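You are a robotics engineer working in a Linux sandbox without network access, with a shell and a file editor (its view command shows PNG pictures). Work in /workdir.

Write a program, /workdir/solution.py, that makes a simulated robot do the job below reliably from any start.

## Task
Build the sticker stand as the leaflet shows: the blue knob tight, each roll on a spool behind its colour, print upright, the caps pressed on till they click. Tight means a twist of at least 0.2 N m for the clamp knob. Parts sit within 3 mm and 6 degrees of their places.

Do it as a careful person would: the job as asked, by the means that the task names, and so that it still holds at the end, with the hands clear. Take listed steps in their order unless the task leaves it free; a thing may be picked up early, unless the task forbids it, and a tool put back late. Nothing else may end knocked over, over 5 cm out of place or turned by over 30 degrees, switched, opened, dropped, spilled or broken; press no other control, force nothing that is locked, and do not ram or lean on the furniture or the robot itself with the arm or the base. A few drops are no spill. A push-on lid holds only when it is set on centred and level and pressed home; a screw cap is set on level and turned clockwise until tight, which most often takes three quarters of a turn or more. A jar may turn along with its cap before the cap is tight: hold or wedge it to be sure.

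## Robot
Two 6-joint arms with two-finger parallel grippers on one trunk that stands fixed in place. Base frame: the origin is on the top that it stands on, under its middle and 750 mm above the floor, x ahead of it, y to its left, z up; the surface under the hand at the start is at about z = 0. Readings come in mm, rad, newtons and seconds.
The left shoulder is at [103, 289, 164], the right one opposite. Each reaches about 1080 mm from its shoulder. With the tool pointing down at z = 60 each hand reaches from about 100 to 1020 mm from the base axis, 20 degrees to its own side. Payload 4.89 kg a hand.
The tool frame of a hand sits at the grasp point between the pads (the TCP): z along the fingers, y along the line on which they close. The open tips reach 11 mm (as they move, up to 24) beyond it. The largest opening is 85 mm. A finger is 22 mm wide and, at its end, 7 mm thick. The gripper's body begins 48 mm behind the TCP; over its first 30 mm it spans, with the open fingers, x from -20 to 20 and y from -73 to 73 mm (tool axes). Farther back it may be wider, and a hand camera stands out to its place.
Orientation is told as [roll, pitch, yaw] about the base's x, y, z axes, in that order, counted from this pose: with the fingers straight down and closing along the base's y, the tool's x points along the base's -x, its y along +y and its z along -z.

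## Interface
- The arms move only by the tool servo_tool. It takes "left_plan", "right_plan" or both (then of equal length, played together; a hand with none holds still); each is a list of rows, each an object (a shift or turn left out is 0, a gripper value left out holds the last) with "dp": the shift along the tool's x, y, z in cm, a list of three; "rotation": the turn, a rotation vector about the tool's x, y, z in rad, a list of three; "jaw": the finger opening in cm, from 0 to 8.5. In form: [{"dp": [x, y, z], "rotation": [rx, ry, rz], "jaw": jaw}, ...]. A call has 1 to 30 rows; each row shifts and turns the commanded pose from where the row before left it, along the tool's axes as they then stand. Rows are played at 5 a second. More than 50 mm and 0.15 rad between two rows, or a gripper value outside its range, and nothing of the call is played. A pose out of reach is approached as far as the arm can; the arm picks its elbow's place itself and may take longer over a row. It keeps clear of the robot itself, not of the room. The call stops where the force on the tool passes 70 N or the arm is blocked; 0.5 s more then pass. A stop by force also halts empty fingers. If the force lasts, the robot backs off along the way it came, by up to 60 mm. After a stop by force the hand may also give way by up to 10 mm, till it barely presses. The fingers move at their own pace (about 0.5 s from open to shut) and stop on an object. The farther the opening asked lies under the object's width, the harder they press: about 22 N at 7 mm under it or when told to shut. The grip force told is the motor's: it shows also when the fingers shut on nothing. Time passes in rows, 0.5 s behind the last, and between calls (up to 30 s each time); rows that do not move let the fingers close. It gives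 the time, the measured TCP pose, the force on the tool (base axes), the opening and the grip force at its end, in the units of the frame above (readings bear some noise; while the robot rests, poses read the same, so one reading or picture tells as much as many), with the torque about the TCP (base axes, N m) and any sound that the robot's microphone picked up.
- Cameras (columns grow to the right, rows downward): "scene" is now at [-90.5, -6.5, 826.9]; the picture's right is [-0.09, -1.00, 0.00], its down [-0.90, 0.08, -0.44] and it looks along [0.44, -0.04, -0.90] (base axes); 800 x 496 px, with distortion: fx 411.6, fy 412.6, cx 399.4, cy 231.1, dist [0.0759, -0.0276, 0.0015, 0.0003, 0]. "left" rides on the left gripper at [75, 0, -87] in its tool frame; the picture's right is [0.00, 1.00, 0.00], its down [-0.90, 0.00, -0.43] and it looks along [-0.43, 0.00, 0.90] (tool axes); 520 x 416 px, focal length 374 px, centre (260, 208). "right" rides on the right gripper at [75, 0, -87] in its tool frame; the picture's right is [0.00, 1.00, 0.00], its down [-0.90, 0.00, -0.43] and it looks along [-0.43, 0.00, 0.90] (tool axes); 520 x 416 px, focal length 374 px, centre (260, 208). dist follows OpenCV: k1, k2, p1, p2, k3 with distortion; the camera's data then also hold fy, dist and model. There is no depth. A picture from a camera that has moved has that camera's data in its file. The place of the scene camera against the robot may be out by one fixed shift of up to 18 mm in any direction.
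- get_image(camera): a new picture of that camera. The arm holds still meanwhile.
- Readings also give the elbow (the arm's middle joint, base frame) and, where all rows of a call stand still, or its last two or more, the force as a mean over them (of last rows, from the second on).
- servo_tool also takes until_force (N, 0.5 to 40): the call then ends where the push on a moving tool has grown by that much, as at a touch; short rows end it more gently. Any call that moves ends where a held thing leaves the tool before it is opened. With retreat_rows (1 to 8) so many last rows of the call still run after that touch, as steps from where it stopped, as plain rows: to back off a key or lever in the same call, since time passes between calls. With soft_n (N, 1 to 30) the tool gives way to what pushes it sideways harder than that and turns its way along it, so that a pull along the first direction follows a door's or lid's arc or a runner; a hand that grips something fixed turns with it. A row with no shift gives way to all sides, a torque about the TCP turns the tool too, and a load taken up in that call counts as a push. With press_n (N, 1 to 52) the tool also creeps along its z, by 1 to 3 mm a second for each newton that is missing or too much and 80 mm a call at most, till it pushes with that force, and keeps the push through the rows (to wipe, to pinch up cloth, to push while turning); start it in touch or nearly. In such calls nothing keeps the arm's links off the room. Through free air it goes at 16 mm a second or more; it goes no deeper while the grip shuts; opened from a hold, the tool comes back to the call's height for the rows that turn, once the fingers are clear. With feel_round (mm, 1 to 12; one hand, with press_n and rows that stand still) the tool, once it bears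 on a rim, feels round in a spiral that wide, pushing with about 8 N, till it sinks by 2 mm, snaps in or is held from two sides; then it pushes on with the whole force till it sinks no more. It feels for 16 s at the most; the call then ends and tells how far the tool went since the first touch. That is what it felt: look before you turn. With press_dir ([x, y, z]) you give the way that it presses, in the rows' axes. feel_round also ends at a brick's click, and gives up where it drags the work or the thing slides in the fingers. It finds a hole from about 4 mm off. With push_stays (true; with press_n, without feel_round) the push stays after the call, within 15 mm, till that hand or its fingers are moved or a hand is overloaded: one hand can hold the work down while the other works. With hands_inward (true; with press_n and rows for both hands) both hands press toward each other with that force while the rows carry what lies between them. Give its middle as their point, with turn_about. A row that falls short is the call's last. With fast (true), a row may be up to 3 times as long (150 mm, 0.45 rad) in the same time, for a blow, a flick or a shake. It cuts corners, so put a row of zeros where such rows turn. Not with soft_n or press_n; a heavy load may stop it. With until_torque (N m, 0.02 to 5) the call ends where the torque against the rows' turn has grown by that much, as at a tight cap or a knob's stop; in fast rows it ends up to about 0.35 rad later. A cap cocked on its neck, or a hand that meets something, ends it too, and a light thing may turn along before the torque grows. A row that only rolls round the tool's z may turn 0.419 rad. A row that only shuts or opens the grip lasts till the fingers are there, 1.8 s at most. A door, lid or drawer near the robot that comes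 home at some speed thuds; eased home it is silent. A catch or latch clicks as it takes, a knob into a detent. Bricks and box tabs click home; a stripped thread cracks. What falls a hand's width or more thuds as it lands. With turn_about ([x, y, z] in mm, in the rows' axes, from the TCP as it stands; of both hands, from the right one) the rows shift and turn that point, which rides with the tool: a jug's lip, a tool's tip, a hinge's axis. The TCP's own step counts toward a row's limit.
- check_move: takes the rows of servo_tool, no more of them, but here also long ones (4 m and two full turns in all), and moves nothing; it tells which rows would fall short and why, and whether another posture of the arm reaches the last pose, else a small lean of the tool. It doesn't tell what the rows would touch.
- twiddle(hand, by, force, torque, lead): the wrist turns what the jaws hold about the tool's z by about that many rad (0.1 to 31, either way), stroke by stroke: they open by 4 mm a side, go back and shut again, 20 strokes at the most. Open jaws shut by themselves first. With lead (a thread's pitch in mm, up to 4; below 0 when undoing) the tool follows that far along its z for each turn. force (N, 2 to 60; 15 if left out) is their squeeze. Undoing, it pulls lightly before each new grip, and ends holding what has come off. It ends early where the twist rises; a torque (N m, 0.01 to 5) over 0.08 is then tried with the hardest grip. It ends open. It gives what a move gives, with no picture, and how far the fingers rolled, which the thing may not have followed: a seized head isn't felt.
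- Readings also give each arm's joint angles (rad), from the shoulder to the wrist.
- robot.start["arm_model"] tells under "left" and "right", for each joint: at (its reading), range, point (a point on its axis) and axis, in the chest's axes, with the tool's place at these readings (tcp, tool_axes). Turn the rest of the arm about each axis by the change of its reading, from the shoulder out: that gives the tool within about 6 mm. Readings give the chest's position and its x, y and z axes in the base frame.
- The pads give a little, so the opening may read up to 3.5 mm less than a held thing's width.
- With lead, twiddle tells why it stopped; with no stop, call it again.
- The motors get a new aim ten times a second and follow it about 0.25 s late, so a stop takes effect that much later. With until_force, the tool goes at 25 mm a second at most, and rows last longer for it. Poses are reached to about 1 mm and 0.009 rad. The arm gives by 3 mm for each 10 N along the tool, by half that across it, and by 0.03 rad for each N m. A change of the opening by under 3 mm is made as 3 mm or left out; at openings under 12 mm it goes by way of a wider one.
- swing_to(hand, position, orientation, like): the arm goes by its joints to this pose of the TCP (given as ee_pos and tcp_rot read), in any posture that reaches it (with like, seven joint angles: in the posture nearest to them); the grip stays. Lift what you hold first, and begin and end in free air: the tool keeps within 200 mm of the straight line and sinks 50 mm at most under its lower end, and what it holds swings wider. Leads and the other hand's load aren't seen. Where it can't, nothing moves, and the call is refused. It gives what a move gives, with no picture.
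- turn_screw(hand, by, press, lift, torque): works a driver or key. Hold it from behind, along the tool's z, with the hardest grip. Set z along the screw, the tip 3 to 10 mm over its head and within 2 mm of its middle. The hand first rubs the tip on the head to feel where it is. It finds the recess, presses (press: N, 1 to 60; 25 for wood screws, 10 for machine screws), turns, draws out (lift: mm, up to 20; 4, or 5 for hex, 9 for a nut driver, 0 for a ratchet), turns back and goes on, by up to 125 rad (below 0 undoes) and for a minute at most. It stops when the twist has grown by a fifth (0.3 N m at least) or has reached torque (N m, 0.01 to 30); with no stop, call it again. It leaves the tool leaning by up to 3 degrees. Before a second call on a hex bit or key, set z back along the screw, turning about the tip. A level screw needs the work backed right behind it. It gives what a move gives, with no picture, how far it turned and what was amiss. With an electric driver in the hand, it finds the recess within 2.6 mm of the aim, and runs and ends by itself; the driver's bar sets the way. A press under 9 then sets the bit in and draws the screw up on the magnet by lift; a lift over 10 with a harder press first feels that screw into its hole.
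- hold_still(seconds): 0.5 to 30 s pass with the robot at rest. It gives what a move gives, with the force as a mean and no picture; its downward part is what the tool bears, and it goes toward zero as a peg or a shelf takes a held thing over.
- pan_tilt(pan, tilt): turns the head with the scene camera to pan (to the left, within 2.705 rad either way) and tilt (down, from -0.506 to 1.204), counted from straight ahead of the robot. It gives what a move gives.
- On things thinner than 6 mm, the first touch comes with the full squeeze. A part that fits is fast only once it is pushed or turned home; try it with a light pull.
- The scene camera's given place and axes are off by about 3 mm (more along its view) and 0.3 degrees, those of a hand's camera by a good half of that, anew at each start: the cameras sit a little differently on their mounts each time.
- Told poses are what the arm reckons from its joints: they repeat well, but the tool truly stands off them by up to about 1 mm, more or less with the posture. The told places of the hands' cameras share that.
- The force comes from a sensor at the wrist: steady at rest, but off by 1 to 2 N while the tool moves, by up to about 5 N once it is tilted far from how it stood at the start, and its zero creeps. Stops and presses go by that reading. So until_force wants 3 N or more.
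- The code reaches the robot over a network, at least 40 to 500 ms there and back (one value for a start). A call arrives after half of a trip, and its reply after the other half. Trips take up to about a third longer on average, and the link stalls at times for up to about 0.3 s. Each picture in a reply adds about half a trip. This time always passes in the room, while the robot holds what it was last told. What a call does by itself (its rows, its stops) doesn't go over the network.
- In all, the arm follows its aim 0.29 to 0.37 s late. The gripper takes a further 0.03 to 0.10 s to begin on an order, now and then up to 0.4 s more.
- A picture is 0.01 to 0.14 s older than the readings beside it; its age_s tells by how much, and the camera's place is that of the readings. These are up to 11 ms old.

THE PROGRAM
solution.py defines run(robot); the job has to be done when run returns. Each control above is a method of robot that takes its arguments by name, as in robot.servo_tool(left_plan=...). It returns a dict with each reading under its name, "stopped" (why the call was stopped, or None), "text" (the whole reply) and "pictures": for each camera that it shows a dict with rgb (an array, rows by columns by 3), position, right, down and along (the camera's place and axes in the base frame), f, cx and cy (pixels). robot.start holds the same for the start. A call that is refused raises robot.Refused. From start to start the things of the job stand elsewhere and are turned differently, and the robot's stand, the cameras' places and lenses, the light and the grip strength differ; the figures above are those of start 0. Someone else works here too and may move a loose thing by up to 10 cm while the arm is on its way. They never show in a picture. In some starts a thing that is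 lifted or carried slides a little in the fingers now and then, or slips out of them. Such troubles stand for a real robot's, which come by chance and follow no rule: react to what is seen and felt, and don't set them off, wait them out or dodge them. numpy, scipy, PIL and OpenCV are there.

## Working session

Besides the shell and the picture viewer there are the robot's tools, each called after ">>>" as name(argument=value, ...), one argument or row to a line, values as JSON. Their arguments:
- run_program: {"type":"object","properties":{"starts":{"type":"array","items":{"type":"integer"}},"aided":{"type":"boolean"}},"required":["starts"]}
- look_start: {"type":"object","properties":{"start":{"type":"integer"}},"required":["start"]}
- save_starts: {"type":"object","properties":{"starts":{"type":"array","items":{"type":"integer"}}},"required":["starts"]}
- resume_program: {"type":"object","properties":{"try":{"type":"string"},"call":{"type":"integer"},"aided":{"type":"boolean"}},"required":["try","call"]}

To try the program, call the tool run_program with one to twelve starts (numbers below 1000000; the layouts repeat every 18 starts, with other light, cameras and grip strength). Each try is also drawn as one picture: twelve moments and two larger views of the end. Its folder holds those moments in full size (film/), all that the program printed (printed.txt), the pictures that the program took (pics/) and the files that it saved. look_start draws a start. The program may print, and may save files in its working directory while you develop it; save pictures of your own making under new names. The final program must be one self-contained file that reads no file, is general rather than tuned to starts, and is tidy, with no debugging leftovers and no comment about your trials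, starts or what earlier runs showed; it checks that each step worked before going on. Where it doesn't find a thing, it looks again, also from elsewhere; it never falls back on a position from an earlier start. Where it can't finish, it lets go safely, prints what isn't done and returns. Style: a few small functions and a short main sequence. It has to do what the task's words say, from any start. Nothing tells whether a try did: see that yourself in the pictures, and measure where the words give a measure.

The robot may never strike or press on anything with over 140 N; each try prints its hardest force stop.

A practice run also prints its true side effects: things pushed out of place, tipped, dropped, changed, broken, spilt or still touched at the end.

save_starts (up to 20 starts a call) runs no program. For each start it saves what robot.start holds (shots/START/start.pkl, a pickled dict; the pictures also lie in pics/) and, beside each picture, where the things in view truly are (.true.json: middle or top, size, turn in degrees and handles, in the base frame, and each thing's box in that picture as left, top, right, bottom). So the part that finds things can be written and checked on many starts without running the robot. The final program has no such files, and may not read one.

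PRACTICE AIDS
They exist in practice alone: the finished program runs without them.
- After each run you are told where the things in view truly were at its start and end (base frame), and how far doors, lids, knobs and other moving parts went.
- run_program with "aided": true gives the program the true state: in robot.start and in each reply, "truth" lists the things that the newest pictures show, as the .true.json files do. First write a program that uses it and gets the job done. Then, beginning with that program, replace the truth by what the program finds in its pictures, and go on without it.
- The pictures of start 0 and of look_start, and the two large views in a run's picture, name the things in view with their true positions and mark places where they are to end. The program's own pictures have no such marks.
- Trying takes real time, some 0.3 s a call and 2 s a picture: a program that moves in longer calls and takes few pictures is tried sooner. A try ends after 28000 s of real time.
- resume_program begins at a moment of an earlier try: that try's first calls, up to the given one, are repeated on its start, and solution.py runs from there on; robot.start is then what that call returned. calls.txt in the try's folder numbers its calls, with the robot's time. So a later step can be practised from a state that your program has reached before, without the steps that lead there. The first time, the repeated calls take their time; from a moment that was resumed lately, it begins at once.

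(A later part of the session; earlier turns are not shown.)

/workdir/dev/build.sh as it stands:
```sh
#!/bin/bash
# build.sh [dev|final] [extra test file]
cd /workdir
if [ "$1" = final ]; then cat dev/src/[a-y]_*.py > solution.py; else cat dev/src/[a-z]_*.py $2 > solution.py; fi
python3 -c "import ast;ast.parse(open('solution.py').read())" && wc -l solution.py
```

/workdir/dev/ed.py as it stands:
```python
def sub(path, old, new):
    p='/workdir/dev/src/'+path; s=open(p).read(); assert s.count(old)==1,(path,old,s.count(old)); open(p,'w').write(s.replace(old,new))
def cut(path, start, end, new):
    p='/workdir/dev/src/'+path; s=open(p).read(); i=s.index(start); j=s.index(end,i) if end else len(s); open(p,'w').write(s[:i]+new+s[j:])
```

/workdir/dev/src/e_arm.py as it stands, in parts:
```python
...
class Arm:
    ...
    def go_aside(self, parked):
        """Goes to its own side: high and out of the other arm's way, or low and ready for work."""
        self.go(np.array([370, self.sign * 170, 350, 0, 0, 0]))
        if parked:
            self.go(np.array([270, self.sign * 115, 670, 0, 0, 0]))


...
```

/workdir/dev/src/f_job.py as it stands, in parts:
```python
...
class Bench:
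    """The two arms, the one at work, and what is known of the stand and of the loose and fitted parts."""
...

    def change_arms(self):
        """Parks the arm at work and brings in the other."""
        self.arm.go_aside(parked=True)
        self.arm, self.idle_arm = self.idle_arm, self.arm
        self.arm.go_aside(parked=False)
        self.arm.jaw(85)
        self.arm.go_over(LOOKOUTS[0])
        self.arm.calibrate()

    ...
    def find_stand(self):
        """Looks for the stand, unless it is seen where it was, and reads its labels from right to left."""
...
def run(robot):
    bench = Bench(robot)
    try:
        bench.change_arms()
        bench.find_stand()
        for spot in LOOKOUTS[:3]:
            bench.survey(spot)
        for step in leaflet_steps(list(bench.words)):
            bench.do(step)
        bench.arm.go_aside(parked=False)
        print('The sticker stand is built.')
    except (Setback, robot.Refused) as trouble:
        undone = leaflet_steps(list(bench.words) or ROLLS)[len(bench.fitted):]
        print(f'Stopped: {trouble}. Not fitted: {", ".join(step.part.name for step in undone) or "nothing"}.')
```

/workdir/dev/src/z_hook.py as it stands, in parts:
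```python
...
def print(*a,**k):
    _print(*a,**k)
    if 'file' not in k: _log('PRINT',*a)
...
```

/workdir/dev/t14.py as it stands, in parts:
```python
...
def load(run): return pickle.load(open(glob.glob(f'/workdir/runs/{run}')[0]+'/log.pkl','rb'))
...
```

>>> run_program(
  starts=[20017,31230,42443,53656,64869,76082,87295,98508,109721,220934,332147,443360],
)

```text
start 20017: the program ran to its end; ended at 706 s after 337 calls; force stops 0; side effects: none; picture: runs/039_start20017/film.png
truly, at the start (base frame, mm): roll spool middle [360.0, 200.0, 32.0], turned -90.0 degrees; red sticker roll middle [365.0, -370.0, 28.0], turned -90.0 degrees; roll spool middle [235.0, 205.0, 32.0], turned -90.0 degrees; yellow sticker roll middle [285.0, -275.0, 28.0], turned -90.0 degrees; roll spool middle [300.0, 310.0, 32.0], turned -90.0 degrees; green sticker roll middle [380.0, -275.0, 28.0], turned -90.0 degrees; guide bar middle [188.0, -40.0, 34.0], turned -90.0 degrees; spindle cap middle [200.0, -275.0, 19.0], turned -90.0 degrees; spindle cap middle [280.0, -365.0, 19.0], turned -90.0 degrees; clamp knob middle [200.0, 295.0, 17.0], turned -90.0 degrees
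truly, at the end (base frame, mm): roll spool middle [355.0, -141.0, 47.0], turned -90.0 degrees; red sticker roll middle [355.0, 60.0, 47.0], turned -90.0 degrees; roll spool middle [355.0, -41.0, 47.0], turned -90.0 degrees; yellow sticker roll middle [355.0, -41.0, 47.0], turned -90.0 degrees; roll spool middle [355.0, 60.0, 47.0], turned -90.0 degrees; green sticker roll middle [356.0, -140.0, 47.0], turned -90.0 degrees; guide bar middle [266.0, -41.0, 46.0], turned -90.0 degrees; spindle cap middle [355.0, 60.0, 81.0], turned -89.0 degrees; spindle cap middle [355.0, -140.0, 81.0], turned -69.0 degrees; spindle cap middle [355.0, -40.0, 81.0], turned -90.0 degrees; clamp knob middle [265.0, -41.0, 41.0], turned -139.0 degrees; leaflet middle [545.0, -40.0, 133.0], turned -90.0 degrees; sticker stand base middle [320.0, -41.0, 45.0], turned -90.0 degrees; sticker kit board middle [295.0, -40.0, 19.0], turned -90.0 degrees
The sticker stand is built.

start 31230: the program ran to its end; ended at 657 s after 363 calls; force stops 0; side effects: none; picture: runs/039_start31230/film.png
truly, at the start (base frame, mm): roll spool middle [360.0, 200.0, 32.0], turned -90.0 degrees; red sticker roll middle [365.0, -370.0, 28.0], turned -90.0 degrees; roll spool middle [235.0, 205.0, 32.0], turned -90.0 degrees; yellow sticker roll middle [285.0, -275.0, 28.0], turned -90.0 degrees; roll spool middle [300.0, 310.0, 32.0], turned -90.0 degrees; green sticker roll middle [380.0, -275.0, 28.0], turned -90.0 degrees; guide bar middle [188.0, -40.0, 34.0], turned -90.0 degrees; spindle cap middle [200.0, -275.0, 19.0], turned -90.0 degrees; spindle cap middle [205.0, -350.0, 19.0], turned -90.0 degrees; spindle cap middle [280.0, -365.0, 19.0], turned -90.0 degrees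; clamp knob middle [200.0, 295.0, 17.0], turned -90.0 degrees; leaflet middle [545.0, -40.0, 133.0], turned -90.0 degrees; sticker stand base middle [320.0, -40.0, 45.0], turned -90.0 degrees; sticker kit board middle [295.0, -40.0, 19.0], turned -90.0 degrees
truly, at the end (base frame, mm): roll spool middle [355.0, -140.0, 47.0], turned -90.0 degrees; red sticker roll middle [355.0, 59.0, 47.0], turned -94.0 degrees; roll spool middle [355.0, -40.0, 47.0], turned -90.0 degrees; yellow sticker roll middle [355.0, -41.0, 47.0], turned -90.0 degrees; roll spool middle [355.0, 60.0, 47.0], turned -90.0 degrees; green sticker roll middle [356.0, -141.0, 47.0], turned -90.0 degrees; guide bar middle [264.0, -41.0, 46.0], turned -90.0 degrees; spindle cap middle [355.0, 60.0, 81.0], turned -90.0 degrees; spindle cap middle [355.0, -140.0, 81.0], turned -68.0 degrees; spindle cap middle [355.0, -40.0, 81.0], turned -84.0 degrees; clamp knob middle [265.0, -41.0, 41.0], turned -109.0 degrees; leaflet middle [545.0, -40.0, 133.0], turned -90.0 degrees; sticker stand base middle [320.0, -41.0, 45.0], turned -90.0 degrees; sticker kit board middle [295.0, -40.0, 19.0], turned -90.0 degrees
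red roll: it slipped out of the fingers
The sticker stand is built.

start 42443: the program ran to its end; ended at 680 s after 388 calls; force stops 0; side effects: none; picture: runs/039_start42443/film.png
truly, at the start (base frame, mm): roll spool middle [360.0, 200.0, 32.0], turned -90.0 degrees; red sticker roll middle [365.0, -370.0, 28.0], turned -90.0 degrees; roll spool middle [235.0, 205.0, 32.0], turned -90.0 degrees; yellow sticker roll middle [276.0, -287.0, 28.0], turned 103.0 degrees; roll spool middle [300.0, 310.0, 32.0], turned -90.0 degrees; green sticker roll middle [374.0, -268.0, 28.0], turned -169.0 degrees; guide bar middle [115.0, -21.0, 26.0], turned -94.0 degrees; spindle cap middle [200.0, -275.0, 19.0], turned -90.0 degrees; spindle cap middle [267.0, -378.0, 19.0], turned 32.0 degrees
truly, at the end (base frame, mm): roll spool middle [356.0, -141.0, 47.0], turned -90.0 degrees; red sticker roll middle [356.0, 60.0, 47.0], turned -90.0 degrees; roll spool middle [355.0, -40.0, 47.0], turned -90.0 degrees; yellow sticker roll middle [355.0, -40.0, 47.0], turned 103.0 degrees; roll spool middle [355.0, 60.0, 47.0], turned -90.0 degrees; green sticker roll middle [356.0, -141.0, 47.0], turned -170.0 degrees; guide bar middle [265.0, -41.0, 46.0], turned -90.0 degrees; spindle cap middle [355.0, 60.0, 81.0], turned -90.0 degrees; spindle cap middle [355.0, -40.0, 81.0], turned -69.0 degrees; spindle cap middle [355.0, -140.0, 81.0], turned 17.0 degrees; clamp knob middle [265.0, -40.0, 41.0], turned -110.0 degrees; leaflet middle [545.0, -40.0, 133.0], turned -90.0 degrees; sticker stand base middle [320.0, -40.0, 45.0], turned -90.0 degrees; sticker kit board middle [295.0, -40.0, 19.0], turned -90.0 degrees
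yellow roll: it slipped out of the fingers
cap: it slipped out of the fingers
The sticker stand is built.

start 53656: the program ran to its end; ended at 647 s after 337 calls; force stops 0; side effects: none; picture: runs/039_start53656/film.png
truly, at the start (base frame, mm): roll spool middle [360.0, 200.0, 32.0], turned -90.0 degrees; red sticker roll middle [377.0, -366.0, 28.0], turned 35.0 degrees; roll spool middle [235.0, 205.0, 32.0], turned -90.0 degrees; yellow sticker roll middle [285.0, -275.0, 28.0], turned -90.0 degrees; roll spool middle [300.0, 310.0, 32.0], turned -90.0 degrees; green sticker roll middle [380.0, -275.0, 28.0], turned -90.0 degrees; guide bar middle [105.0, -6.0, 26.0], turned -94.0 degrees; spindle cap middle [200.0, -275.0, 19.0], turned -90.0 degrees; spindle cap middle [205.0, -350.0, 19.0], turned -90.0 degrees; spindle cap middle [280.0, -365.0, 19.0], turned -90.0 degrees; clamp knob middle [200.0, 295.0, 17.0], turned -90.0 degrees; leaflet middle [545.0, -40.0, 133.0], turned -90.0 degrees; sticker stand base middle [320.0, -40.0, 45.0], turned -90.0 degrees; sticker kit board middle [295.0, -40.0, 19.0], turned -90.0 degrees
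truly, at the end (base frame, mm): roll spool middle [355.0, -140.0, 47.0], turned -90.0 degrees; red sticker roll middle [356.0, 59.0, 47.0], turned 35.0 degrees; roll spool middle [355.0, -41.0, 47.0], turned -90.0 degrees; yellow sticker roll middle [356.0, -40.0, 47.0], turned -90.0 degrees; roll spool middle [355.0, 60.0, 47.0], turned -90.0 degrees; green sticker roll middle [355.0, -141.0, 47.0], turned -90.0 degrees; guide bar middle [264.0, -40.0, 46.0], turned -90.0 degrees; spindle cap middle [355.0, 60.0, 81.0], turned -90.0 degrees; spindle cap middle [355.0, -140.0, 81.0], turned -68.0 degrees; spindle cap middle [355.0, -40.0, 81.0], turned -90.0 degrees; clamp knob middle [265.0, -40.0, 41.0], turned -108.0 degrees; leaflet middle [545.0, -40.0, 133.0], turned -90.0 degrees; sticker stand base middle [320.0, -40.0, 45.0], turned -90.0 degrees; sticker kit board middle [295.0, -40.0, 19.0], turned -90.0 degrees
The sticker stand is built.

start 64869: the program ran to its end; ended at 934 s after 455 calls; force stops 0; side effects: none; picture: runs/039_start64869/film.png
truly, at the start (base frame, mm): roll spool middle [360.0, 150.0, 32.0], turned -90.0 degrees; red sticker roll middle [370.0, -436.0, 28.0], turned -2.0 degrees; roll spool middle [235.0, 155.0, 32.0], turned -90.0 degrees; yellow sticker roll middle [285.0, -325.0, 28.0], turned -90.0 degrees; roll spool middle [300.0, 260.0, 32.0], turned -90.0 degrees; green sticker roll middle [380.0, -325.0, 28.0], turned -90.0 degrees; guide bar middle [188.0, -90.0, 34.0], turned -90.0 degrees; spindle cap middle [200.0, -325.0, 19.0], turned -90.0 degrees; spindle cap middle [205.0, -400.0, 19.0], turned -90.0 degrees; spindle cap middle [289.0, -414.0, 19.0], turned 52.0 degrees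; clamp knob middle [194.0, 237.0, 17.0], turned -4.0 degrees; leaflet middle [545.0, -90.0, 133.0], turned -90.0 degrees; sticker stand base middle [320.0, -90.0, 45.0], turned -90.0 degrees; sticker kit board middle [295.0, -90.0, 19.0], turned -90.0 degrees
truly, at the end (base frame, mm): roll spool middle [355.0, -190.0, 47.0], turned -90.0 degrees; red sticker roll middle [356.0, 10.0, 47.0], turned -2.0 degrees; roll spool middle [355.0, -90.0, 47.0], turned -86.0 degrees; yellow sticker roll middle [355.0, -89.0, 47.0], turned -90.0 degrees; roll spool middle [355.0, 10.0, 47.0], turned -90.0 degrees; green sticker roll middle [356.0, -190.0, 47.0], turned -90.0 degrees; guide bar middle [264.0, -90.0, 46.0], turned -90.0 degrees; spindle cap middle [355.0, 10.0, 81.0], turned -90.0 degrees; spindle cap middle [355.0, -90.0, 81.0], turned -136.0 degrees; spindle cap middle [355.0, -190.0, 81.0], turned 53.0 degrees; clamp knob middle [265.0, -90.0, 41.0], turned -37.0 degrees; leaflet middle [545.0, -90.0, 133.0], turned -90.0 degrees; sticker stand base middle [320.0, -90.0, 45.0], turned -90.0 degrees; sticker kit board middle [295.0, -90.0, 19.0], turned -90.0 degrees
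spool: it slipped out of the fingers
cap: it is not where it was
The sticker stand is built.

start 76082: the program ran to its end; ended at 3 s after 2 calls; force stops 1, the hardest at 79 N; side effects: none; picture: runs/039_start76082/film.png
truly, at the start (base frame, mm): roll spool middle [360.0, 250.0, 32.0], turned -90.0 degrees; red sticker roll middle [365.0, -320.0, 28.0], turned -90.0 degrees; roll spool middle [235.0, 255.0, 32.0], turned -90.0 degrees; yellow sticker roll middle [285.0, -225.0, 28.0], turned -90.0 degrees; roll spool middle [300.0, 360.0, 32.0], turned -90.0 degrees; green sticker roll middle [380.0, -225.0, 28.0], turned -90.0 degrees; guide bar middle [188.0, 10.0, 34.0], turned -90.0 degrees; spindle cap middle [200.0, -225.0, 19.0], turned -90.0 degrees; spindle cap middle [205.0, -300.0, 19.0], turned -90.0 degrees; spindle cap middle [280.0, -315.0, 19.0], turned -90.0 degrees; leaflet middle [545.0, 10.0, 133.0], turned -90.0 degrees; sticker stand base middle [320.0, 10.0, 45.0], turned -90.0 degrees; sticker kit board middle [295.0, 10.0, 19.0], turned -90.0 degrees
truly, at the end (base frame, mm): roll spool middle [360.0, 250.0, 32.0], turned -90.0 degrees; red sticker roll middle [365.0, -320.0, 28.0], turned -90.0 degrees; roll spool middle [235.0, 255.0, 32.0], turned -90.0 degrees; yellow sticker roll middle [285.0, -225.0, 28.0], turned -90.0 degrees; roll spool middle [300.0, 360.0, 32.0], turned -90.0 degrees; green sticker roll middle [380.0, -225.0, 28.0], turned -90.0 degrees; guide bar middle [188.0, 10.0, 34.0], turned -90.0 degrees; spindle cap middle [200.0, -225.0, 19.0], turned -90.0 degrees; spindle cap middle [205.0, -300.0, 19.0], turned -90.0 degrees; spindle cap middle [280.0, -315.0, 19.0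], turned -90.0 degrees; clamp knob middle [187.0, 337.0, 17.0], turned -62.0 degrees; leaflet middle [545.0, 10.0, 133.0], turned -90.0 degrees; sticker stand base middle [320.0, 10.0, 45.0], turned -90.0 degrees; sticker kit board middle [295.0, 10.0, 19.0], turned -90.0 degrees
Stopped: the arm did not get to its aim. Not fitted: guide bar, clamp knob, spool, spool, spool, green roll, yellow roll, red roll, cap, cap, cap.

start 87295: the program ran to its end; ended at 723 s after 340 calls; force stops 0; side effects: none; picture: runs/039_start87295/film.png
truly, at the start (base frame, mm): roll spool middle [374.0, 152.0, 32.0], turned -99.0 degrees; red sticker roll middle [365.0, -420.0, 28.0], turned -90.0 degrees; roll spool middle [235.0, 155.0, 32.0], turned -90.0 degrees; yellow sticker roll middle [285.0, -325.0, 28.0], turned -90.0 degrees; roll spool middle [300.0, 260.0, 32.0], turned -90.0 degrees; green sticker roll middle [380.0, -325.0, 28.0], turned -90.0 degrees; guide bar middle [188.0, -90.0, 34.0], turned -90.0 degrees; spindle cap middle [200.0, -325.0, 19.0], turned -90.0 degrees; spindle cap middle [205.0, -400.0, 19.0], turned -90.0 degrees; spindle cap middle [280.0, -415.0, 19.0], turned -90.0 degrees; clamp knob middle [200.0, 245.0, 17.0], turned -90.0 degrees; leaflet middle [547.0, 10.0, 133.0], turned -90.0 degrees; sticker stand base middle [320.0, -90.0, 45.0], turned -90.0 degrees; sticker kit board middle [295.0, -90.0, 19.0], turned -90.0 degrees
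truly, at the end (base frame, mm): roll spool middle [356.0, -191.0, 47.0], turned -99.0 degrees; red sticker roll middle [355.0, 10.0, 47.0], turned -90.0 degrees; roll spool middle [355.0, -91.0, 47.0], turned -90.0 degrees; yellow sticker roll middle [355.0, -91.0, 47.0], turned -90.0 degrees; roll spool middle [355.0, 10.0, 47.0], turned -90.0 degrees; green sticker roll middle [355.0, -191.0, 47.0], turned -90.0 degrees; guide bar middle [266.0, -90.0, 46.0], turned -90.0 degrees; spindle cap middle [355.0, 10.0, 81.0], turned -90.0 degrees; spindle cap middle [355.0, -190.0, 81.0], turned -136.0 degrees; spindle cap middle [355.0, -90.0, 81.0], turned -90.0 degrees; clamp knob middle [265.0, -90.0, 41.0], turned -118.0 degrees; leaflet middle [547.0, 10.0, 133.0], turned -90.0 degrees; sticker stand base middle [320.0, -90.0, 45.0], turned -90.0 degrees; sticker kit board middle [295.0, -90.0, 19.0], turned -90.0 degrees
The sticker stand is built.

start 98508: the program ran to its end; ended at 796 s after 377 calls; force stops 0; side effects: none; picture: runs/039_start98508/film.png
truly, at the start (base frame, mm): roll spool middle [360.0, 150.0, 32.0], turned -90.0 degrees; red sticker roll middle [365.0, -420.0, 28.0], turned -90.0 degrees; roll spool middle [235.0, 155.0, 32.0], turned -90.0 degrees; yellow sticker roll middle [285.0, -325.0, 28.0], turned -90.0 degrees; roll spool middle [300.0, 260.0, 32.0], turned -90.0 degrees; green sticker roll middle [380.0, -325.0, 28.0], turned -90.0 degrees; guide bar middle [188.0, -90.0, 34.0], turned -90.0 degrees; spindle cap middle [200.0, -325.0, 19.0], turned -90.0 degrees; spindle cap middle [205.0, -400.0, 19.0], turned -90.0 degrees; spindle cap middle [280.0, -415.0, 19.0], turned -90.0 degrees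; clamp knob middle [200.0, 245.0, 17.0], turned -90.0 degrees; leaflet middle [545.0, -90.0, 133.0], turned -90.0 degrees; sticker stand base middle [320.0, -90.0, 45.0], turned -90.0 degrees; sticker kit board middle [295.0, -90.0, 19.0], turned -90.0 degrees
truly, at the end (base frame, mm): roll spool middle [355.0, -190.0, 47.0], turned -90.0 degrees; red sticker roll middle [355.0, 9.0, 47.0], turned -90.0 degrees; roll spool middle [355.0, -90.0, 47.0], turned -90.0 degrees; yellow sticker roll middle [354.0, -91.0, 47.0], turned -90.0 degrees; roll spool middle [355.0, 10.0, 47.0], turned -90.0 degrees; green sticker roll middle [355.0, -190.0, 47.0], turned -90.0 degrees; guide bar middle [265.0, -91.0, 46.0], turned -90.0 degrees; spindle cap middle [355.0, 10.0, 81.0], turned -90.0 degrees; spindle cap middle [355.0, -190.0, 81.0], turned -136.0 degrees; spindle cap middle [355.0, -90.0, 81.0], turned -90.0 degrees; clamp knob middle [265.0, -90.0, 41.0], turned -122.0 degrees; leaflet middle [545.0, -90.0, 133.0], turned -90.0 degrees; sticker stand base middle [320.0, -90.0, 45.0], turned -90.0 degrees; sticker kit board middle [295.0, -90.0, 19.0], turned -90.0 degrees
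spool: it slipped out of the fingers
The sticker stand is built.

start 109721: the program ran to its end; ended at 659 s after 365 calls; force stops 0; side effects: none; picture: runs/039_start109721/film.png
truly, at the start (base frame, mm): roll spool middle [360.0, 200.0, 32.0], turned -90.0 degrees; red sticker roll middle [365.0, -370.0, 28.0], turned -90.0 degrees; roll spool middle [235.0, 205.0, 32.0], turned -90.0 degrees; yellow sticker roll middle [302.0, -267.0, 28.0], turned -64.0 degrees; roll spool middle [300.0, 310.0, 32.0], turned -90.0 degrees; green sticker roll middle [380.0, -275.0, 28.0], turned -90.0 degrees; guide bar middle [188.0, -40.0, 34.0], turned -90.0 degrees; spindle cap middle [200.0, -275.0, 19.0], turned -90.0 degrees; spindle cap middle [205.0, -350.0, 19.0], turned -90.0 degrees; spindle cap middle [280.0, -365.0, 19.0], turned -90.0 degrees; clamp knob middle [200.0, 295.0, 17.0], turned -90.0 degrees; leaflet middle [549.0, -53.0, 133.0], turned -89.0 degrees; sticker stand base middle [320.0, -40.0, 45.0], turned -90.0 degrees; sticker kit board middle [295.0, -40.0, 19.0], turned -90.0 degrees
truly, at the end (base frame, mm): roll spool middle [356.0, -140.0, 47.0], turned -90.0 degrees; red sticker roll middle [356.0, 60.0, 47.0], turned -90.0 degrees; roll spool middle [356.0, -40.0, 47.0], turned -90.0 degrees; yellow sticker roll middle [356.0, -41.0, 47.0], turned -63.0 degrees; roll spool middle [356.0, 59.0, 47.0], turned -86.0 degrees; green sticker roll middle [356.0, -141.0, 47.0], turned -90.0 degrees; guide bar middle [266.0, -41.0, 46.0], turned -90.0 degrees; spindle cap middle [355.0, 60.0, 81.0], turned -90.0 degrees; spindle cap middle [355.0, -140.0, 81.0], turned -69.0 degrees; spindle cap middle [355.0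, -40.0, 81.0], turned -90.0 degrees; clamp knob middle [265.0, -40.0, 41.0], turned -113.0 degrees; leaflet middle [549.0, -53.0, 133.0], turned -89.0 degrees; sticker stand base middle [320.0, -40.0, 45.0], turned -90.0 degrees; sticker kit board middle [295.0, -40.0, 19.0], turned -90.0 degrees
spool: it slipped out of the fingers
The sticker stand is built.

start 220934: the program ran to its end; ended at 747 s after 390 calls; force stops 0; side effects: none; picture: runs/039_start220934/film.png
truly, at the start (base frame, mm): roll spool middle [360.0, 200.0, 32.0], turned -90.0 degrees; red sticker roll middle [365.0, -370.0, 28.0], turned -90.0 degrees; roll spool middle [235.0, 205.0, 32.0], turned -90.0 degrees; yellow sticker roll middle [303.0, -259.0, 28.0], turned -2.0 degrees; roll spool middle [300.0, 310.0, 32.0], turned -90.0 degrees; green sticker roll middle [397.0, -275.0, 28.0], turned 134.0 degrees; guide bar middle [188.0, -40.0, 34.0], turned -90.0 degrees; spindle cap middle [200.0, -275.0, 19.0], turned -90.0 degrees; spindle cap middle [280.0, -365.0, 19.0], turned -90.0 degrees; clamp knob middle [200.0, 295.0, 17.0], turned -90.0 degrees
truly, at the end (base frame, mm): roll spool middle [355.0, -140.0, 47.0], turned -95.0 degrees; red sticker roll middle [356.0, 60.0, 47.0], turned -90.0 degrees; roll spool middle [355.0, -40.0, 47.0], turned -90.0 degrees; yellow sticker roll middle [355.0, -41.0, 47.0], turned -1.0 degrees; roll spool middle [355.0, 60.0, 47.0], turned -91.0 degrees; green sticker roll middle [356.0, -141.0, 47.0], turned 134.0 degrees; guide bar middle [265.0, -41.0, 46.0], turned -90.0 degrees; spindle cap middle [355.0, 60.0, 81.0], turned -90.0 degrees; spindle cap middle [355.0, -140.0, 81.0], turned -69.0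 degrees; spindle cap middle [355.0, -40.0, 81.0], turned -90.0 degrees; clamp knob middle [265.0, -41.0, 41.0], turned -124.0 degrees; leaflet middle [545.0, -40.0, 133.0], turned -90.0 degrees; sticker stand base middle [320.0, -40.0, 45.0], turned -90.0 degrees; sticker kit board middle [295.0, -40.0, 19.0], turned -90.0 degrees
spool: it slipped out of the fingers
cap: it is not where it was
The sticker stand is built.

start 332147: the program ran to its end; ended at 621 s after 335 calls; force stops 0; side effects: none; picture: runs/039_start332147/film.png
truly, at the start (base frame, mm): roll spool middle [360.0, 200.0, 32.0], turned -90.0 degrees; red sticker roll middle [365.0, -370.0, 28.0], turned -90.0 degrees; roll spool middle [235.0, 205.0, 32.0], turned -90.0 degrees; yellow sticker roll middle [302.0, -267.0, 28.0], turned -64.0 degrees; roll spool middle [300.0, 310.0, 32.0], turned -90.0 degrees; green sticker roll middle [380.0, -275.0, 28.0], turned -90.0 degrees; guide bar middle [188.0, -40.0, 34.0], turned -90.0 degrees; spindle cap middle [200.0, -275.0, 19.0], turned -90.0 degrees; spindle cap middle [205.0, -350.0, 19.0], turned -90.0 degrees; spindle cap middle [280.0, -365.0, 19.0], turned -90.0 degrees; clamp knob middle [200.0, 295.0, 17.0], turned -90.0 degrees; leaflet middle [549.0, -53.0, 133.0], turned -89.0 degrees; sticker stand base middle [320.0, -40.0, 45.0], turned -90.0 degrees; sticker kit board middle [295.0, -40.0, 19.0], turned -90.0 degrees
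truly, at the end (base frame, mm): roll spool middle [355.0, -140.0, 47.0], turned -90.0 degrees; red sticker roll middle [355.0, 60.0, 47.0], turned -90.0 degrees; roll spool middle [356.0, -40.0, 47.0], turned -90.0 degrees; yellow sticker roll middle [356.0, -40.0, 47.0], turned -64.0 degrees; roll spool middle [355.0, 60.0, 47.0], turned -90.0 degrees; green sticker roll middle [355.0, -140.0, 47.0], turned -90.0 degrees; guide bar middle [264.0, -40.0, 46.0], turned -90.0 degrees; spindle cap middle [355.0, 60.0, 81.0], turned -90.0 degrees; spindle cap middle [355.0, -140.0, 81.0], turned -69.0 degrees; spindle cap middle [355.0, -40.0, 81.0], turned -90.0 degrees; clamp knob middle [265.0, -40.0, 41.0], turned -120.0 degrees; leaflet middle [549.0, -53.0, 133.0], turned -89.0 degrees; sticker stand base middle [320.0, -40.0, 45.0], turned -90.0 degrees; sticker kit board middle [295.0, -40.0, 19.0], turned -90.0 degrees
The sticker stand is built.

start 443360: the program ran to its end; ended at 701 s after 337 calls; force stops 0; side effects: none; picture: runs/039_start443360/film.png
truly, at the start (base frame, mm): roll spool middle [360.0, 200.0, 32.0], turned -90.0 degrees; red sticker roll middle [365.0, -370.0, 28.0], turned -90.0 degrees; roll spool middle [235.0, 205.0, 32.0], turned -90.0 degrees; yellow sticker roll middle [303.0, -259.0, 28.0], turned -2.0 degrees; roll spool middle [300.0, 310.0, 32.0], turned -90.0 degrees; green sticker roll middle [397.0, -275.0, 28.0], turned 134.0 degrees; guide bar middle [188.0, -40.0, 34.0], turned -90.0 degrees; spindle cap middle [200.0, -275.0, 19.0], turned -90.0 degrees; spindle cap middle [205.0, -350.0, 19.0], turned -90.0 degrees; spindle cap middle [280.0, -365.0, 19.0], turned -90.0 degrees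; clamp knob middle [200.0, 295.0, 17.0], turned -90.0 degrees; leaflet middle [545.0, -40.0, 133.0], turned -90.0 degrees; sticker stand base middle [320.0, -40.0, 45.0], turned -90.0 degrees; sticker kit board middle [295.0, -40.0, 19.0], turned -90.0 degrees
truly, at the end (base frame, mm): roll spool middle [355.0, -141.0, 47.0], turned -90.0 degrees; red sticker roll middle [356.0, 60.0, 47.0], turned -90.0 degrees; roll spool middle [355.0, -41.0, 47.0], turned -90.0 degrees; yellow sticker roll middle [355.0, -41.0, 47.0], turned -1.0 degrees; roll spool middle [356.0, 60.0, 47.0], turned -90.0 degrees; green sticker roll middle [356.0, -141.0, 47.0], turned 134.0 degrees; guide bar middle [265.0, -40.0, 46.0], turned -90.0 degrees; spindle cap middle [355.0, 60.0, 81.0], turned -83.0 degrees; spindle cap middle [355.0, -140.0, 81.0], turned -70.0 degrees; spindle cap middle [355.0, -40.0, 81.0], turned -90.0 degrees; clamp knob middle [265.0, -40.0, 41.0], turned -127.0 degrees; leaflet middle [545.0, -40.0, 133.0], turned -90.0 degrees; sticker stand base middle [320.0, -40.0, 45.0], turned -90.0 degrees; sticker kit board middle [295.0, -40.0, 19.0], turned -90.0 degrees
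The sticker stand is built.
```

```bash
cd /workdir; cat runs/039_start76082/calls.txt; ls runs/039_start76082/pics runs/039_start76082/film
```

```text
1 2.4 s servo_tool
2 3.4 s servo_tool
runs/039_start76082/film:
00_0s.png
01_0s.png
02_0s.png
03_0s.png
04_0s.png
05_0s.png
06_3s.png
07_3s.png
08_3s.png
09_3s.png
10_3s.png
11_3s.png

runs/039_start76082/pics:
000_left.json
000_left.png
000_right.json
000_right.png
000_scene.json
000_scene.png
```

View /workdir/runs/039_start76082/film.png

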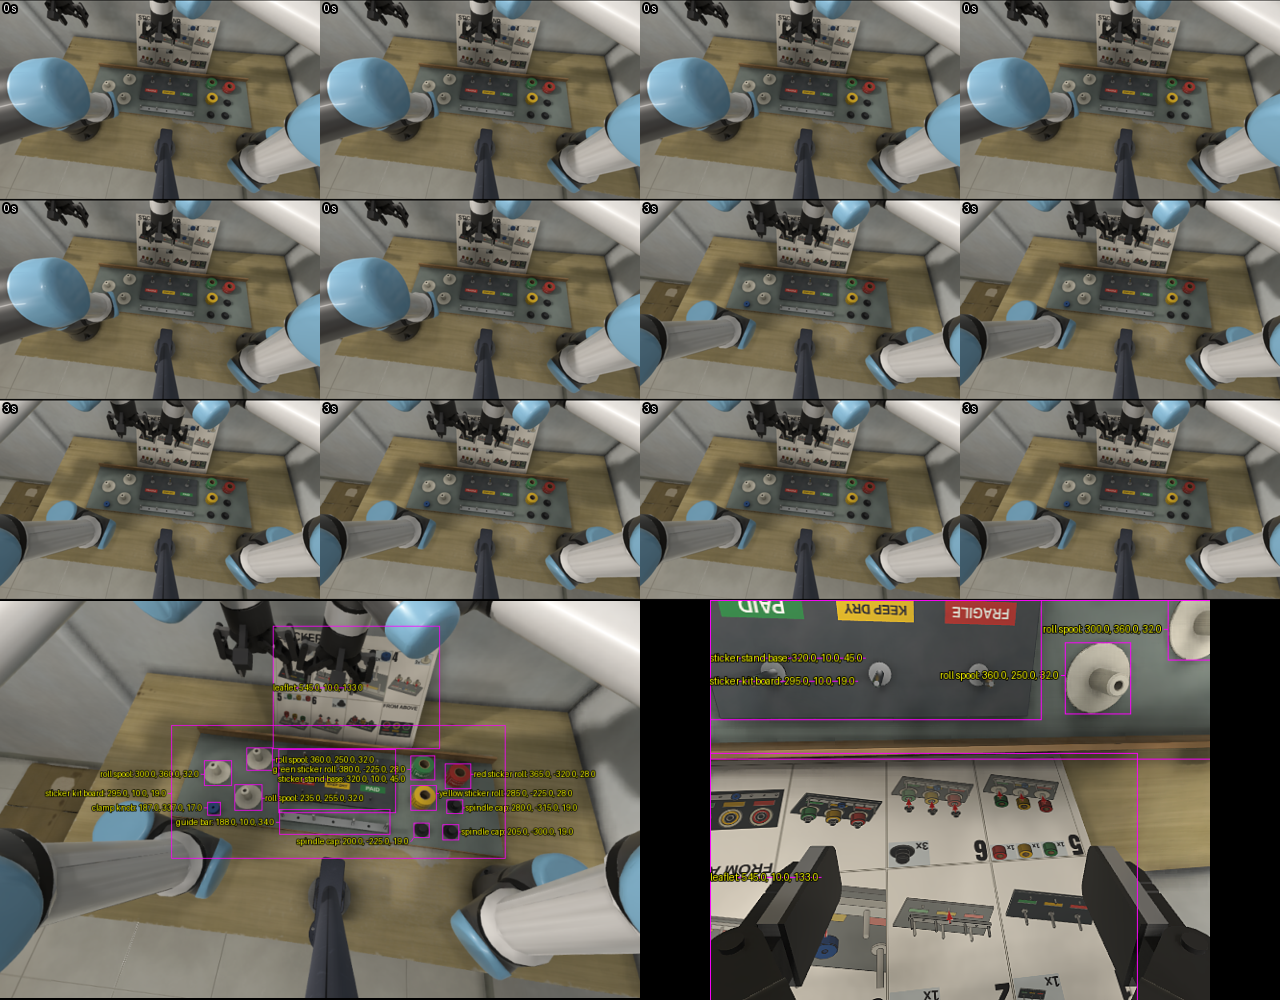

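>>> save_starts(
  starts=[76082],
)

```text
shots/76082: start.pkl, pics/000_scene.true.json, pics/000_right.true.json, pics/000_left.true.json
```

```bash
cd /workdir; python3 - <<'E'
import pickle,glob,json,numpy as np
np.set_printoptions(precision=2,suppress=True,linewidth=200)
for f in sorted(glob.glob('shots/*/start.pkl'),key=lambda s:int(s.split('/')[1])):
    s=pickle.load(open(f,'rb'))
    if f.split('/')[1] in('76082','0','1'): print(f,s['left_ee_pos'],s['left_tcp_rot'],s['right_ee_pos'],s['right_tcp_rot'],s['left_elbow'],s['right_elbow'],s['right_joint angles'])
P={}
for f in glob.glob('runs/*/pics/000_left.json')+glob.glob('shots/*/pics/000_left.json'):
    try: P[f.split('/')[1].split('start')[-1]]=np.r_[json.load(open(f))['position'],json.load(open(f.replace('left','right')))['position']]+[75,0,-87]*2
    except Exception as e: pass
A=np.array(list(P.values())); print(len(A)); print(A.min(0),A.max(0),np.median(A,0))
for k,v in sorted(P.items(),key=lambda kv:-kv[1][4])[:10]: print(k,v.round())
print()
for k,v in sorted(P.items(),key=lambda kv:kv[1][1])[:6]: print(k,v.round())
print(np.sort(A[:,4]).round()); print(np.sort(A[:,1]).round())
E
```

```text
shots/0/start.pkl [539.0, 434.3, 277.4] [-0.002, 0.0, -0.002] [557.6, -63.1, 314.9] [0.0, 0.0, 0.0] [38.1, 404.8, 587.9] [154.9, -372.0, 576.0] [0.401, 0.251, 0.0, 1.367, 1.62, 1.571, 0.401]
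shots/1/start.pkl [556.3, 471.9, 299.5] [-0.002, 0.0, 0.002] [474.7, 0.7, 334.5] [0.002, 0.0, 0.001] [55.1, 410.0, 589.1] [126.9, -370.0, 581.0] [0.564, 0.197, 0.0, 1.384, 1.581, 1.571, 0.562]
shots/76082/start.pkl [438.2, 450.6, 315.0] [0.002, -0.002, -0.004] [383.0, 64.4, 320.3] [0.0, 0.0, 0.0] [-61.1, 355.0, 566.2] [110.2, -363.9, 582.1] [0.75, 0.178, 0.0, 1.445, 1.621, 1.571, 0.75]
76
[ 403.8  245.7  250.2  383.  -654.5  249. ] [593.8 588.4 355.4 564.9  64.2 442.9] [503.25 437.7  297.35 498.35 -87.05 326.7 ]
76082 [437. 450. 314. 383.  64. 322.]
122 [404. 442. 321. 471.  62. 272.]
104 [448. 588. 318. 385.  49. 332.]
14 [419. 456. 270. 474.   8. 271.]
6953 [509. 430. 283. 474.   3. 289.]
114 [533. 476. 260. 474.   2. 290.]
1 [557. 471. 298. 474.   1. 336.]
118 [577. 565. 306. 475.  -1. 299.]
5 [406. 441. 339. 475.  -4. 332.]
9379 [434. 354. 299. 475.  -9. 353.]

8166 [ 503.  246.  264.  541. -151.  337.]
120 [ 495.  262.  320.  544. -136.  304.]
11805 [ 487.  277.  317.  543. -143.  358.]
123 [ 487.  278.  326.  534. -173.  270.]
13 [ 480.  288.  328.  403. -652.  379.]
121 [ 481.  289.  321.  543. -141.  335.]
[-654. -653. -652. -646. -646. -644. -644. -639. -563. -501. -497. -496. -495. -495. -495. -494. -494. -482. -482. -479. -199. -199. -173. -170. -170. -151. -143. -141. -136. -106. -103. -101.  -95.
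  -95.  -94.  -91.  -91.  -88.  -86.  -85.  -85.  -80.  -80.  -80.  -80.  -78.  -74.  -72.  -71.  -68.  -68.  -63.  -60.  -51.  -50.  -50.  -49.  -47.  -46.  -18.  -16.  -15.  -13.  -12.  -10.  -10.
   -9.   -4.   -1.    1.    2.    3.    8.   49.   62.   64.]
[246. 262. 277. 278. 288. 289. 301. 302. 304. 311. 312. 313. 318. 322. 323. 325. 329. 331. 332. 342. 350. 354. 357. 368. 373. 374. 382. 412. 414. 421. 422. 423. 425. 430. 430. 432. 433. 434. 441.
 442. 447. 447. 450. 454. 455. 455. 456. 457. 459. 466. 471. 473. 476. 480. 482. 482. 486. 490. 491. 500. 500. 502. 503. 504. 506. 511. 512. 520. 526. 527. 532. 536. 565. 565. 581. 588.]
```

```bash
cd /workdir/dev; python3 - <<'E'
from ed import *
sub('f_job.py','''    def change_arms(self):
''','''    def spread_arms(self):
        """Takes each hand to its own side, beginning with the one that is more in the other's way."""
        for arm in sorted((self.arm, self.idle_arm), key=lambda arm: arm.sign * arm.pose[1]):
            arm.go_aside(parked=False)

    def change_arms(self):
''')
sub('f_job.py','''    try:
        bench.change_arms()
''','''    try:
        bench.spread_arms()
        bench.change_arms()
''')
E
```

```text
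(no output)
```

>>> save_starts(
  starts=[500,501,502,503,504,505,506,507,508,509,510,511,512,513,514,515,516,517,518,519],
)

```text
shots/500: start.pkl, pics/000_scene.true.json, pics/000_right.true.json, pics/000_left.true.json
shots/501: start.pkl, pics/000_scene.true.json, pics/000_right.true.json, pics/000_left.true.json
shots/502: start.pkl, pics/000_scene.true.json, pics/000_right.true.json, pics/000_left.true.json
shots/503: start.pkl, pics/000_scene.true.json, pics/000_right.true.json, pics/000_left.true.json
shots/504: start.pkl, pics/000_scene.true.json, pics/000_right.true.json, pics/000_left.true.json
shots/505: start.pkl, pics/000_scene.true.json, pics/000_right.true.json, pics/000_left.true.json
shots/506: start.pkl, pics/000_scene.true.json, pics/000_right.true.json, pics/000_left.true.json
shots/507: start.pkl, pics/000_scene.true.json, pics/000_right.true.json, pics/000_left.true.json
shots/508: start.pkl, pics/000_scene.true.json, pics/000_right.true.json, pics/000_left.true.json
shots/509: start.pkl, pics/000_scene.true.json, pics/000_right.true.json, pics/000_left.true.json
shots/510: start.pkl, pics/000_scene.true.json, pics/000_right.true.json, pics/000_left.true.json
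shots/511: start.pkl, pics/000_scene.true.json, pics/000_right.true.json, pics/000_left.true.json
shots/512: start.pkl, pics/000_scene.true.json, pics/000_right.true.json, pics/000_left.true.json
shots/513: start.pkl, pics/000_scene.true.json, pics/000_right.true.json, pics/000_left.true.json
shots/514: start.pkl, pics/000_scene.true.json, pics/000_right.true.json, pics/000_left.true.json
shots/515: start.pkl, pics/000_scene.true.json, pics/000_right.true.json, pics/000_left.true.json
shots/516: start.pkl, pics/000_scene.true.json, pics/000_right.true.json, pics/000_left.true.json
shots/517: start.pkl, pics/000_scene.true.json, pics/000_right.true.json, pics/000_left.true.json
shots/518: start.pkl, pics/000_scene.true.json, pics/000_right.true.json, pics/000_left.true.json
shots/519: start.pkl, pics/000_scene.true.json, pics/000_right.true.json, pics/000_left.true.json
```

>>> save_starts(
  starts=[520,521,522,523,524,525,526,527,528,529,530,531,532,533,534,535,536,537,538,539],
)

```text
shots/520: start.pkl, pics/000_scene.true.json, pics/000_right.true.json, pics/000_left.true.json
shots/521: start.pkl, pics/000_scene.true.json, pics/000_right.true.json, pics/000_left.true.json
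shots/522: start.pkl, pics/000_scene.true.json, pics/000_right.true.json, pics/000_left.true.json
shots/523: start.pkl, pics/000_scene.true.json, pics/000_right.true.json, pics/000_left.true.json
shots/524: start.pkl, pics/000_scene.true.json, pics/000_right.true.json, pics/000_left.true.json
shots/525: start.pkl, pics/000_scene.true.json, pics/000_right.true.json, pics/000_left.true.json
shots/526: start.pkl, pics/000_scene.true.json, pics/000_right.true.json, pics/000_left.true.json
shots/527: start.pkl, pics/000_scene.true.json, pics/000_right.true.json, pics/000_left.true.json
shots/528: start.pkl, pics/000_scene.true.json, pics/000_right.true.json, pics/000_left.true.json
shots/529: start.pkl, pics/000_scene.true.json, pics/000_right.true.json, pics/000_left.true.json
shots/530: start.pkl, pics/000_scene.true.json, pics/000_right.true.json, pics/000_left.true.json
shots/531: start.pkl, pics/000_scene.true.json, pics/000_right.true.json, pics/000_left.true.json
shots/532: start.pkl, pics/000_scene.true.json, pics/000_right.true.json, pics/000_left.true.json
shots/533: start.pkl, pics/000_scene.true.json, pics/000_right.true.json, pics/000_left.true.json
shots/534: start.pkl, pics/000_scene.true.json, pics/000_right.true.json, pics/000_left.true.json
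shots/535: start.pkl, pics/000_scene.true.json, pics/000_right.true.json, pics/000_left.true.json
shots/536: start.pkl, pics/000_scene.true.json, pics/000_right.true.json, pics/000_left.true.json
shots/537: start.pkl, pics/000_scene.true.json, pics/000_right.true.json, pics/000_left.true.json
shots/538: start.pkl, pics/000_scene.true.json, pics/000_right.true.json, pics/000_left.true.json
shots/539: start.pkl, pics/000_scene.true.json, pics/000_right.true.json, pics/000_left.true.json
```

```bash
cd /workdir; python3 - <<'E'
import pickle,glob,json,numpy as np
np.set_printoptions(precision=2,suppress=True,linewidth=200)
P={}
for f in glob.glob('runs/*/pics/000_left.json')+glob.glob('shots/*/pics/000_left.json'):
    P[int(f.split('/')[1].split('start')[-1])]=np.r_[json.load(open(f))['position'],json.load(open(f.replace('left','right')))['position']]+[75,0,-87]*2
K=np.array(list(P)); A=np.array(list(P.values())); print(len(A),A.min(0),A.max(0))
for j,n in enumerate('lx ly lz rx ry rz'.split()):
    o=np.argsort(A[:,j]); print(n,'min',K[o[0]],A[o[0]].round(),'max',K[o[-1]],A[o[-1]].round())
o=np.argsort(A[:,1]-A[:,4]); print('gap',[(int(K[i]),int(A[i,1]-A[i,4])) for i in o[:4]])
for s,(x,z) in (('l',(0,2)),('r',(3,5))):
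    g=A[:,z]-np.clip((A[:,x]-448)/0.62,0,265); o=np.argsort(g); print('over leaflet',s,[(int(K[i]),A[i,x:x+3].round().tolist()) for i in o[:2]])
R=[np.r_[s['left_tcp_rot'],s['right_tcp_rot']] for s in (pickle.load(open(f,'rb')) for f in glob.glob('shots/*/start.pkl'))]; print(np.abs(R).max(0))
E
```

```text
116 [ 361.7  233.8  246.6  383.  -654.5  249. ] [599.5 618.  356.  564.9  64.2 442.9]
lx min 536 [362. 491. 283. 384.  55. 313.] max 508 [ 600.  302.  249.  532. -175.  255.]
ly min 517 [ 511.  234.  255.  542. -144.  257.] max 500 [482. 618. 306. 474.  -2. 293.]
lz min 534 [ 593.  391.  247.  534. -171.  274.] max 526 [ 581.  406.  356.  538. -161.  326.]
rx min 76082 [437. 450. 314. 383.  64. 322.] max 21 [ 545.  432.  251.  565. -563.  268.]
ry min 105 [ 457.  325.  283.  402. -654.  352.] max 76082 [437. 450. 314. 383.  64. 322.]
rz min 23 [532. 520. 312. 555. -80. 249.] max 24 [ 454.  331.  254.  496. -497.  443.]
gap [(532, 361), (9379, 363), (517, 377), (122, 380)]
over leaflet l [(508, [600.0, 302.0, 249.0]), (534, [593.0, 391.0, 247.0])]
over leaflet r [(23, [555.0, -80.0, 249.0]), (113, [559.0, -47.0, 255.0])]
[0. 0. 0. 0. 0. 0.]
```

```bash
cd /workdir; cat > /tmp/t.py <<'E'
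def _test(robot):
    b=Bench(robot); b.spread_arms(); b.change_arms(); b.find_stand(); _print('opening moves done')
E
dev/build.sh dev /tmp/t.py
```

```text
1089 solution.py
```

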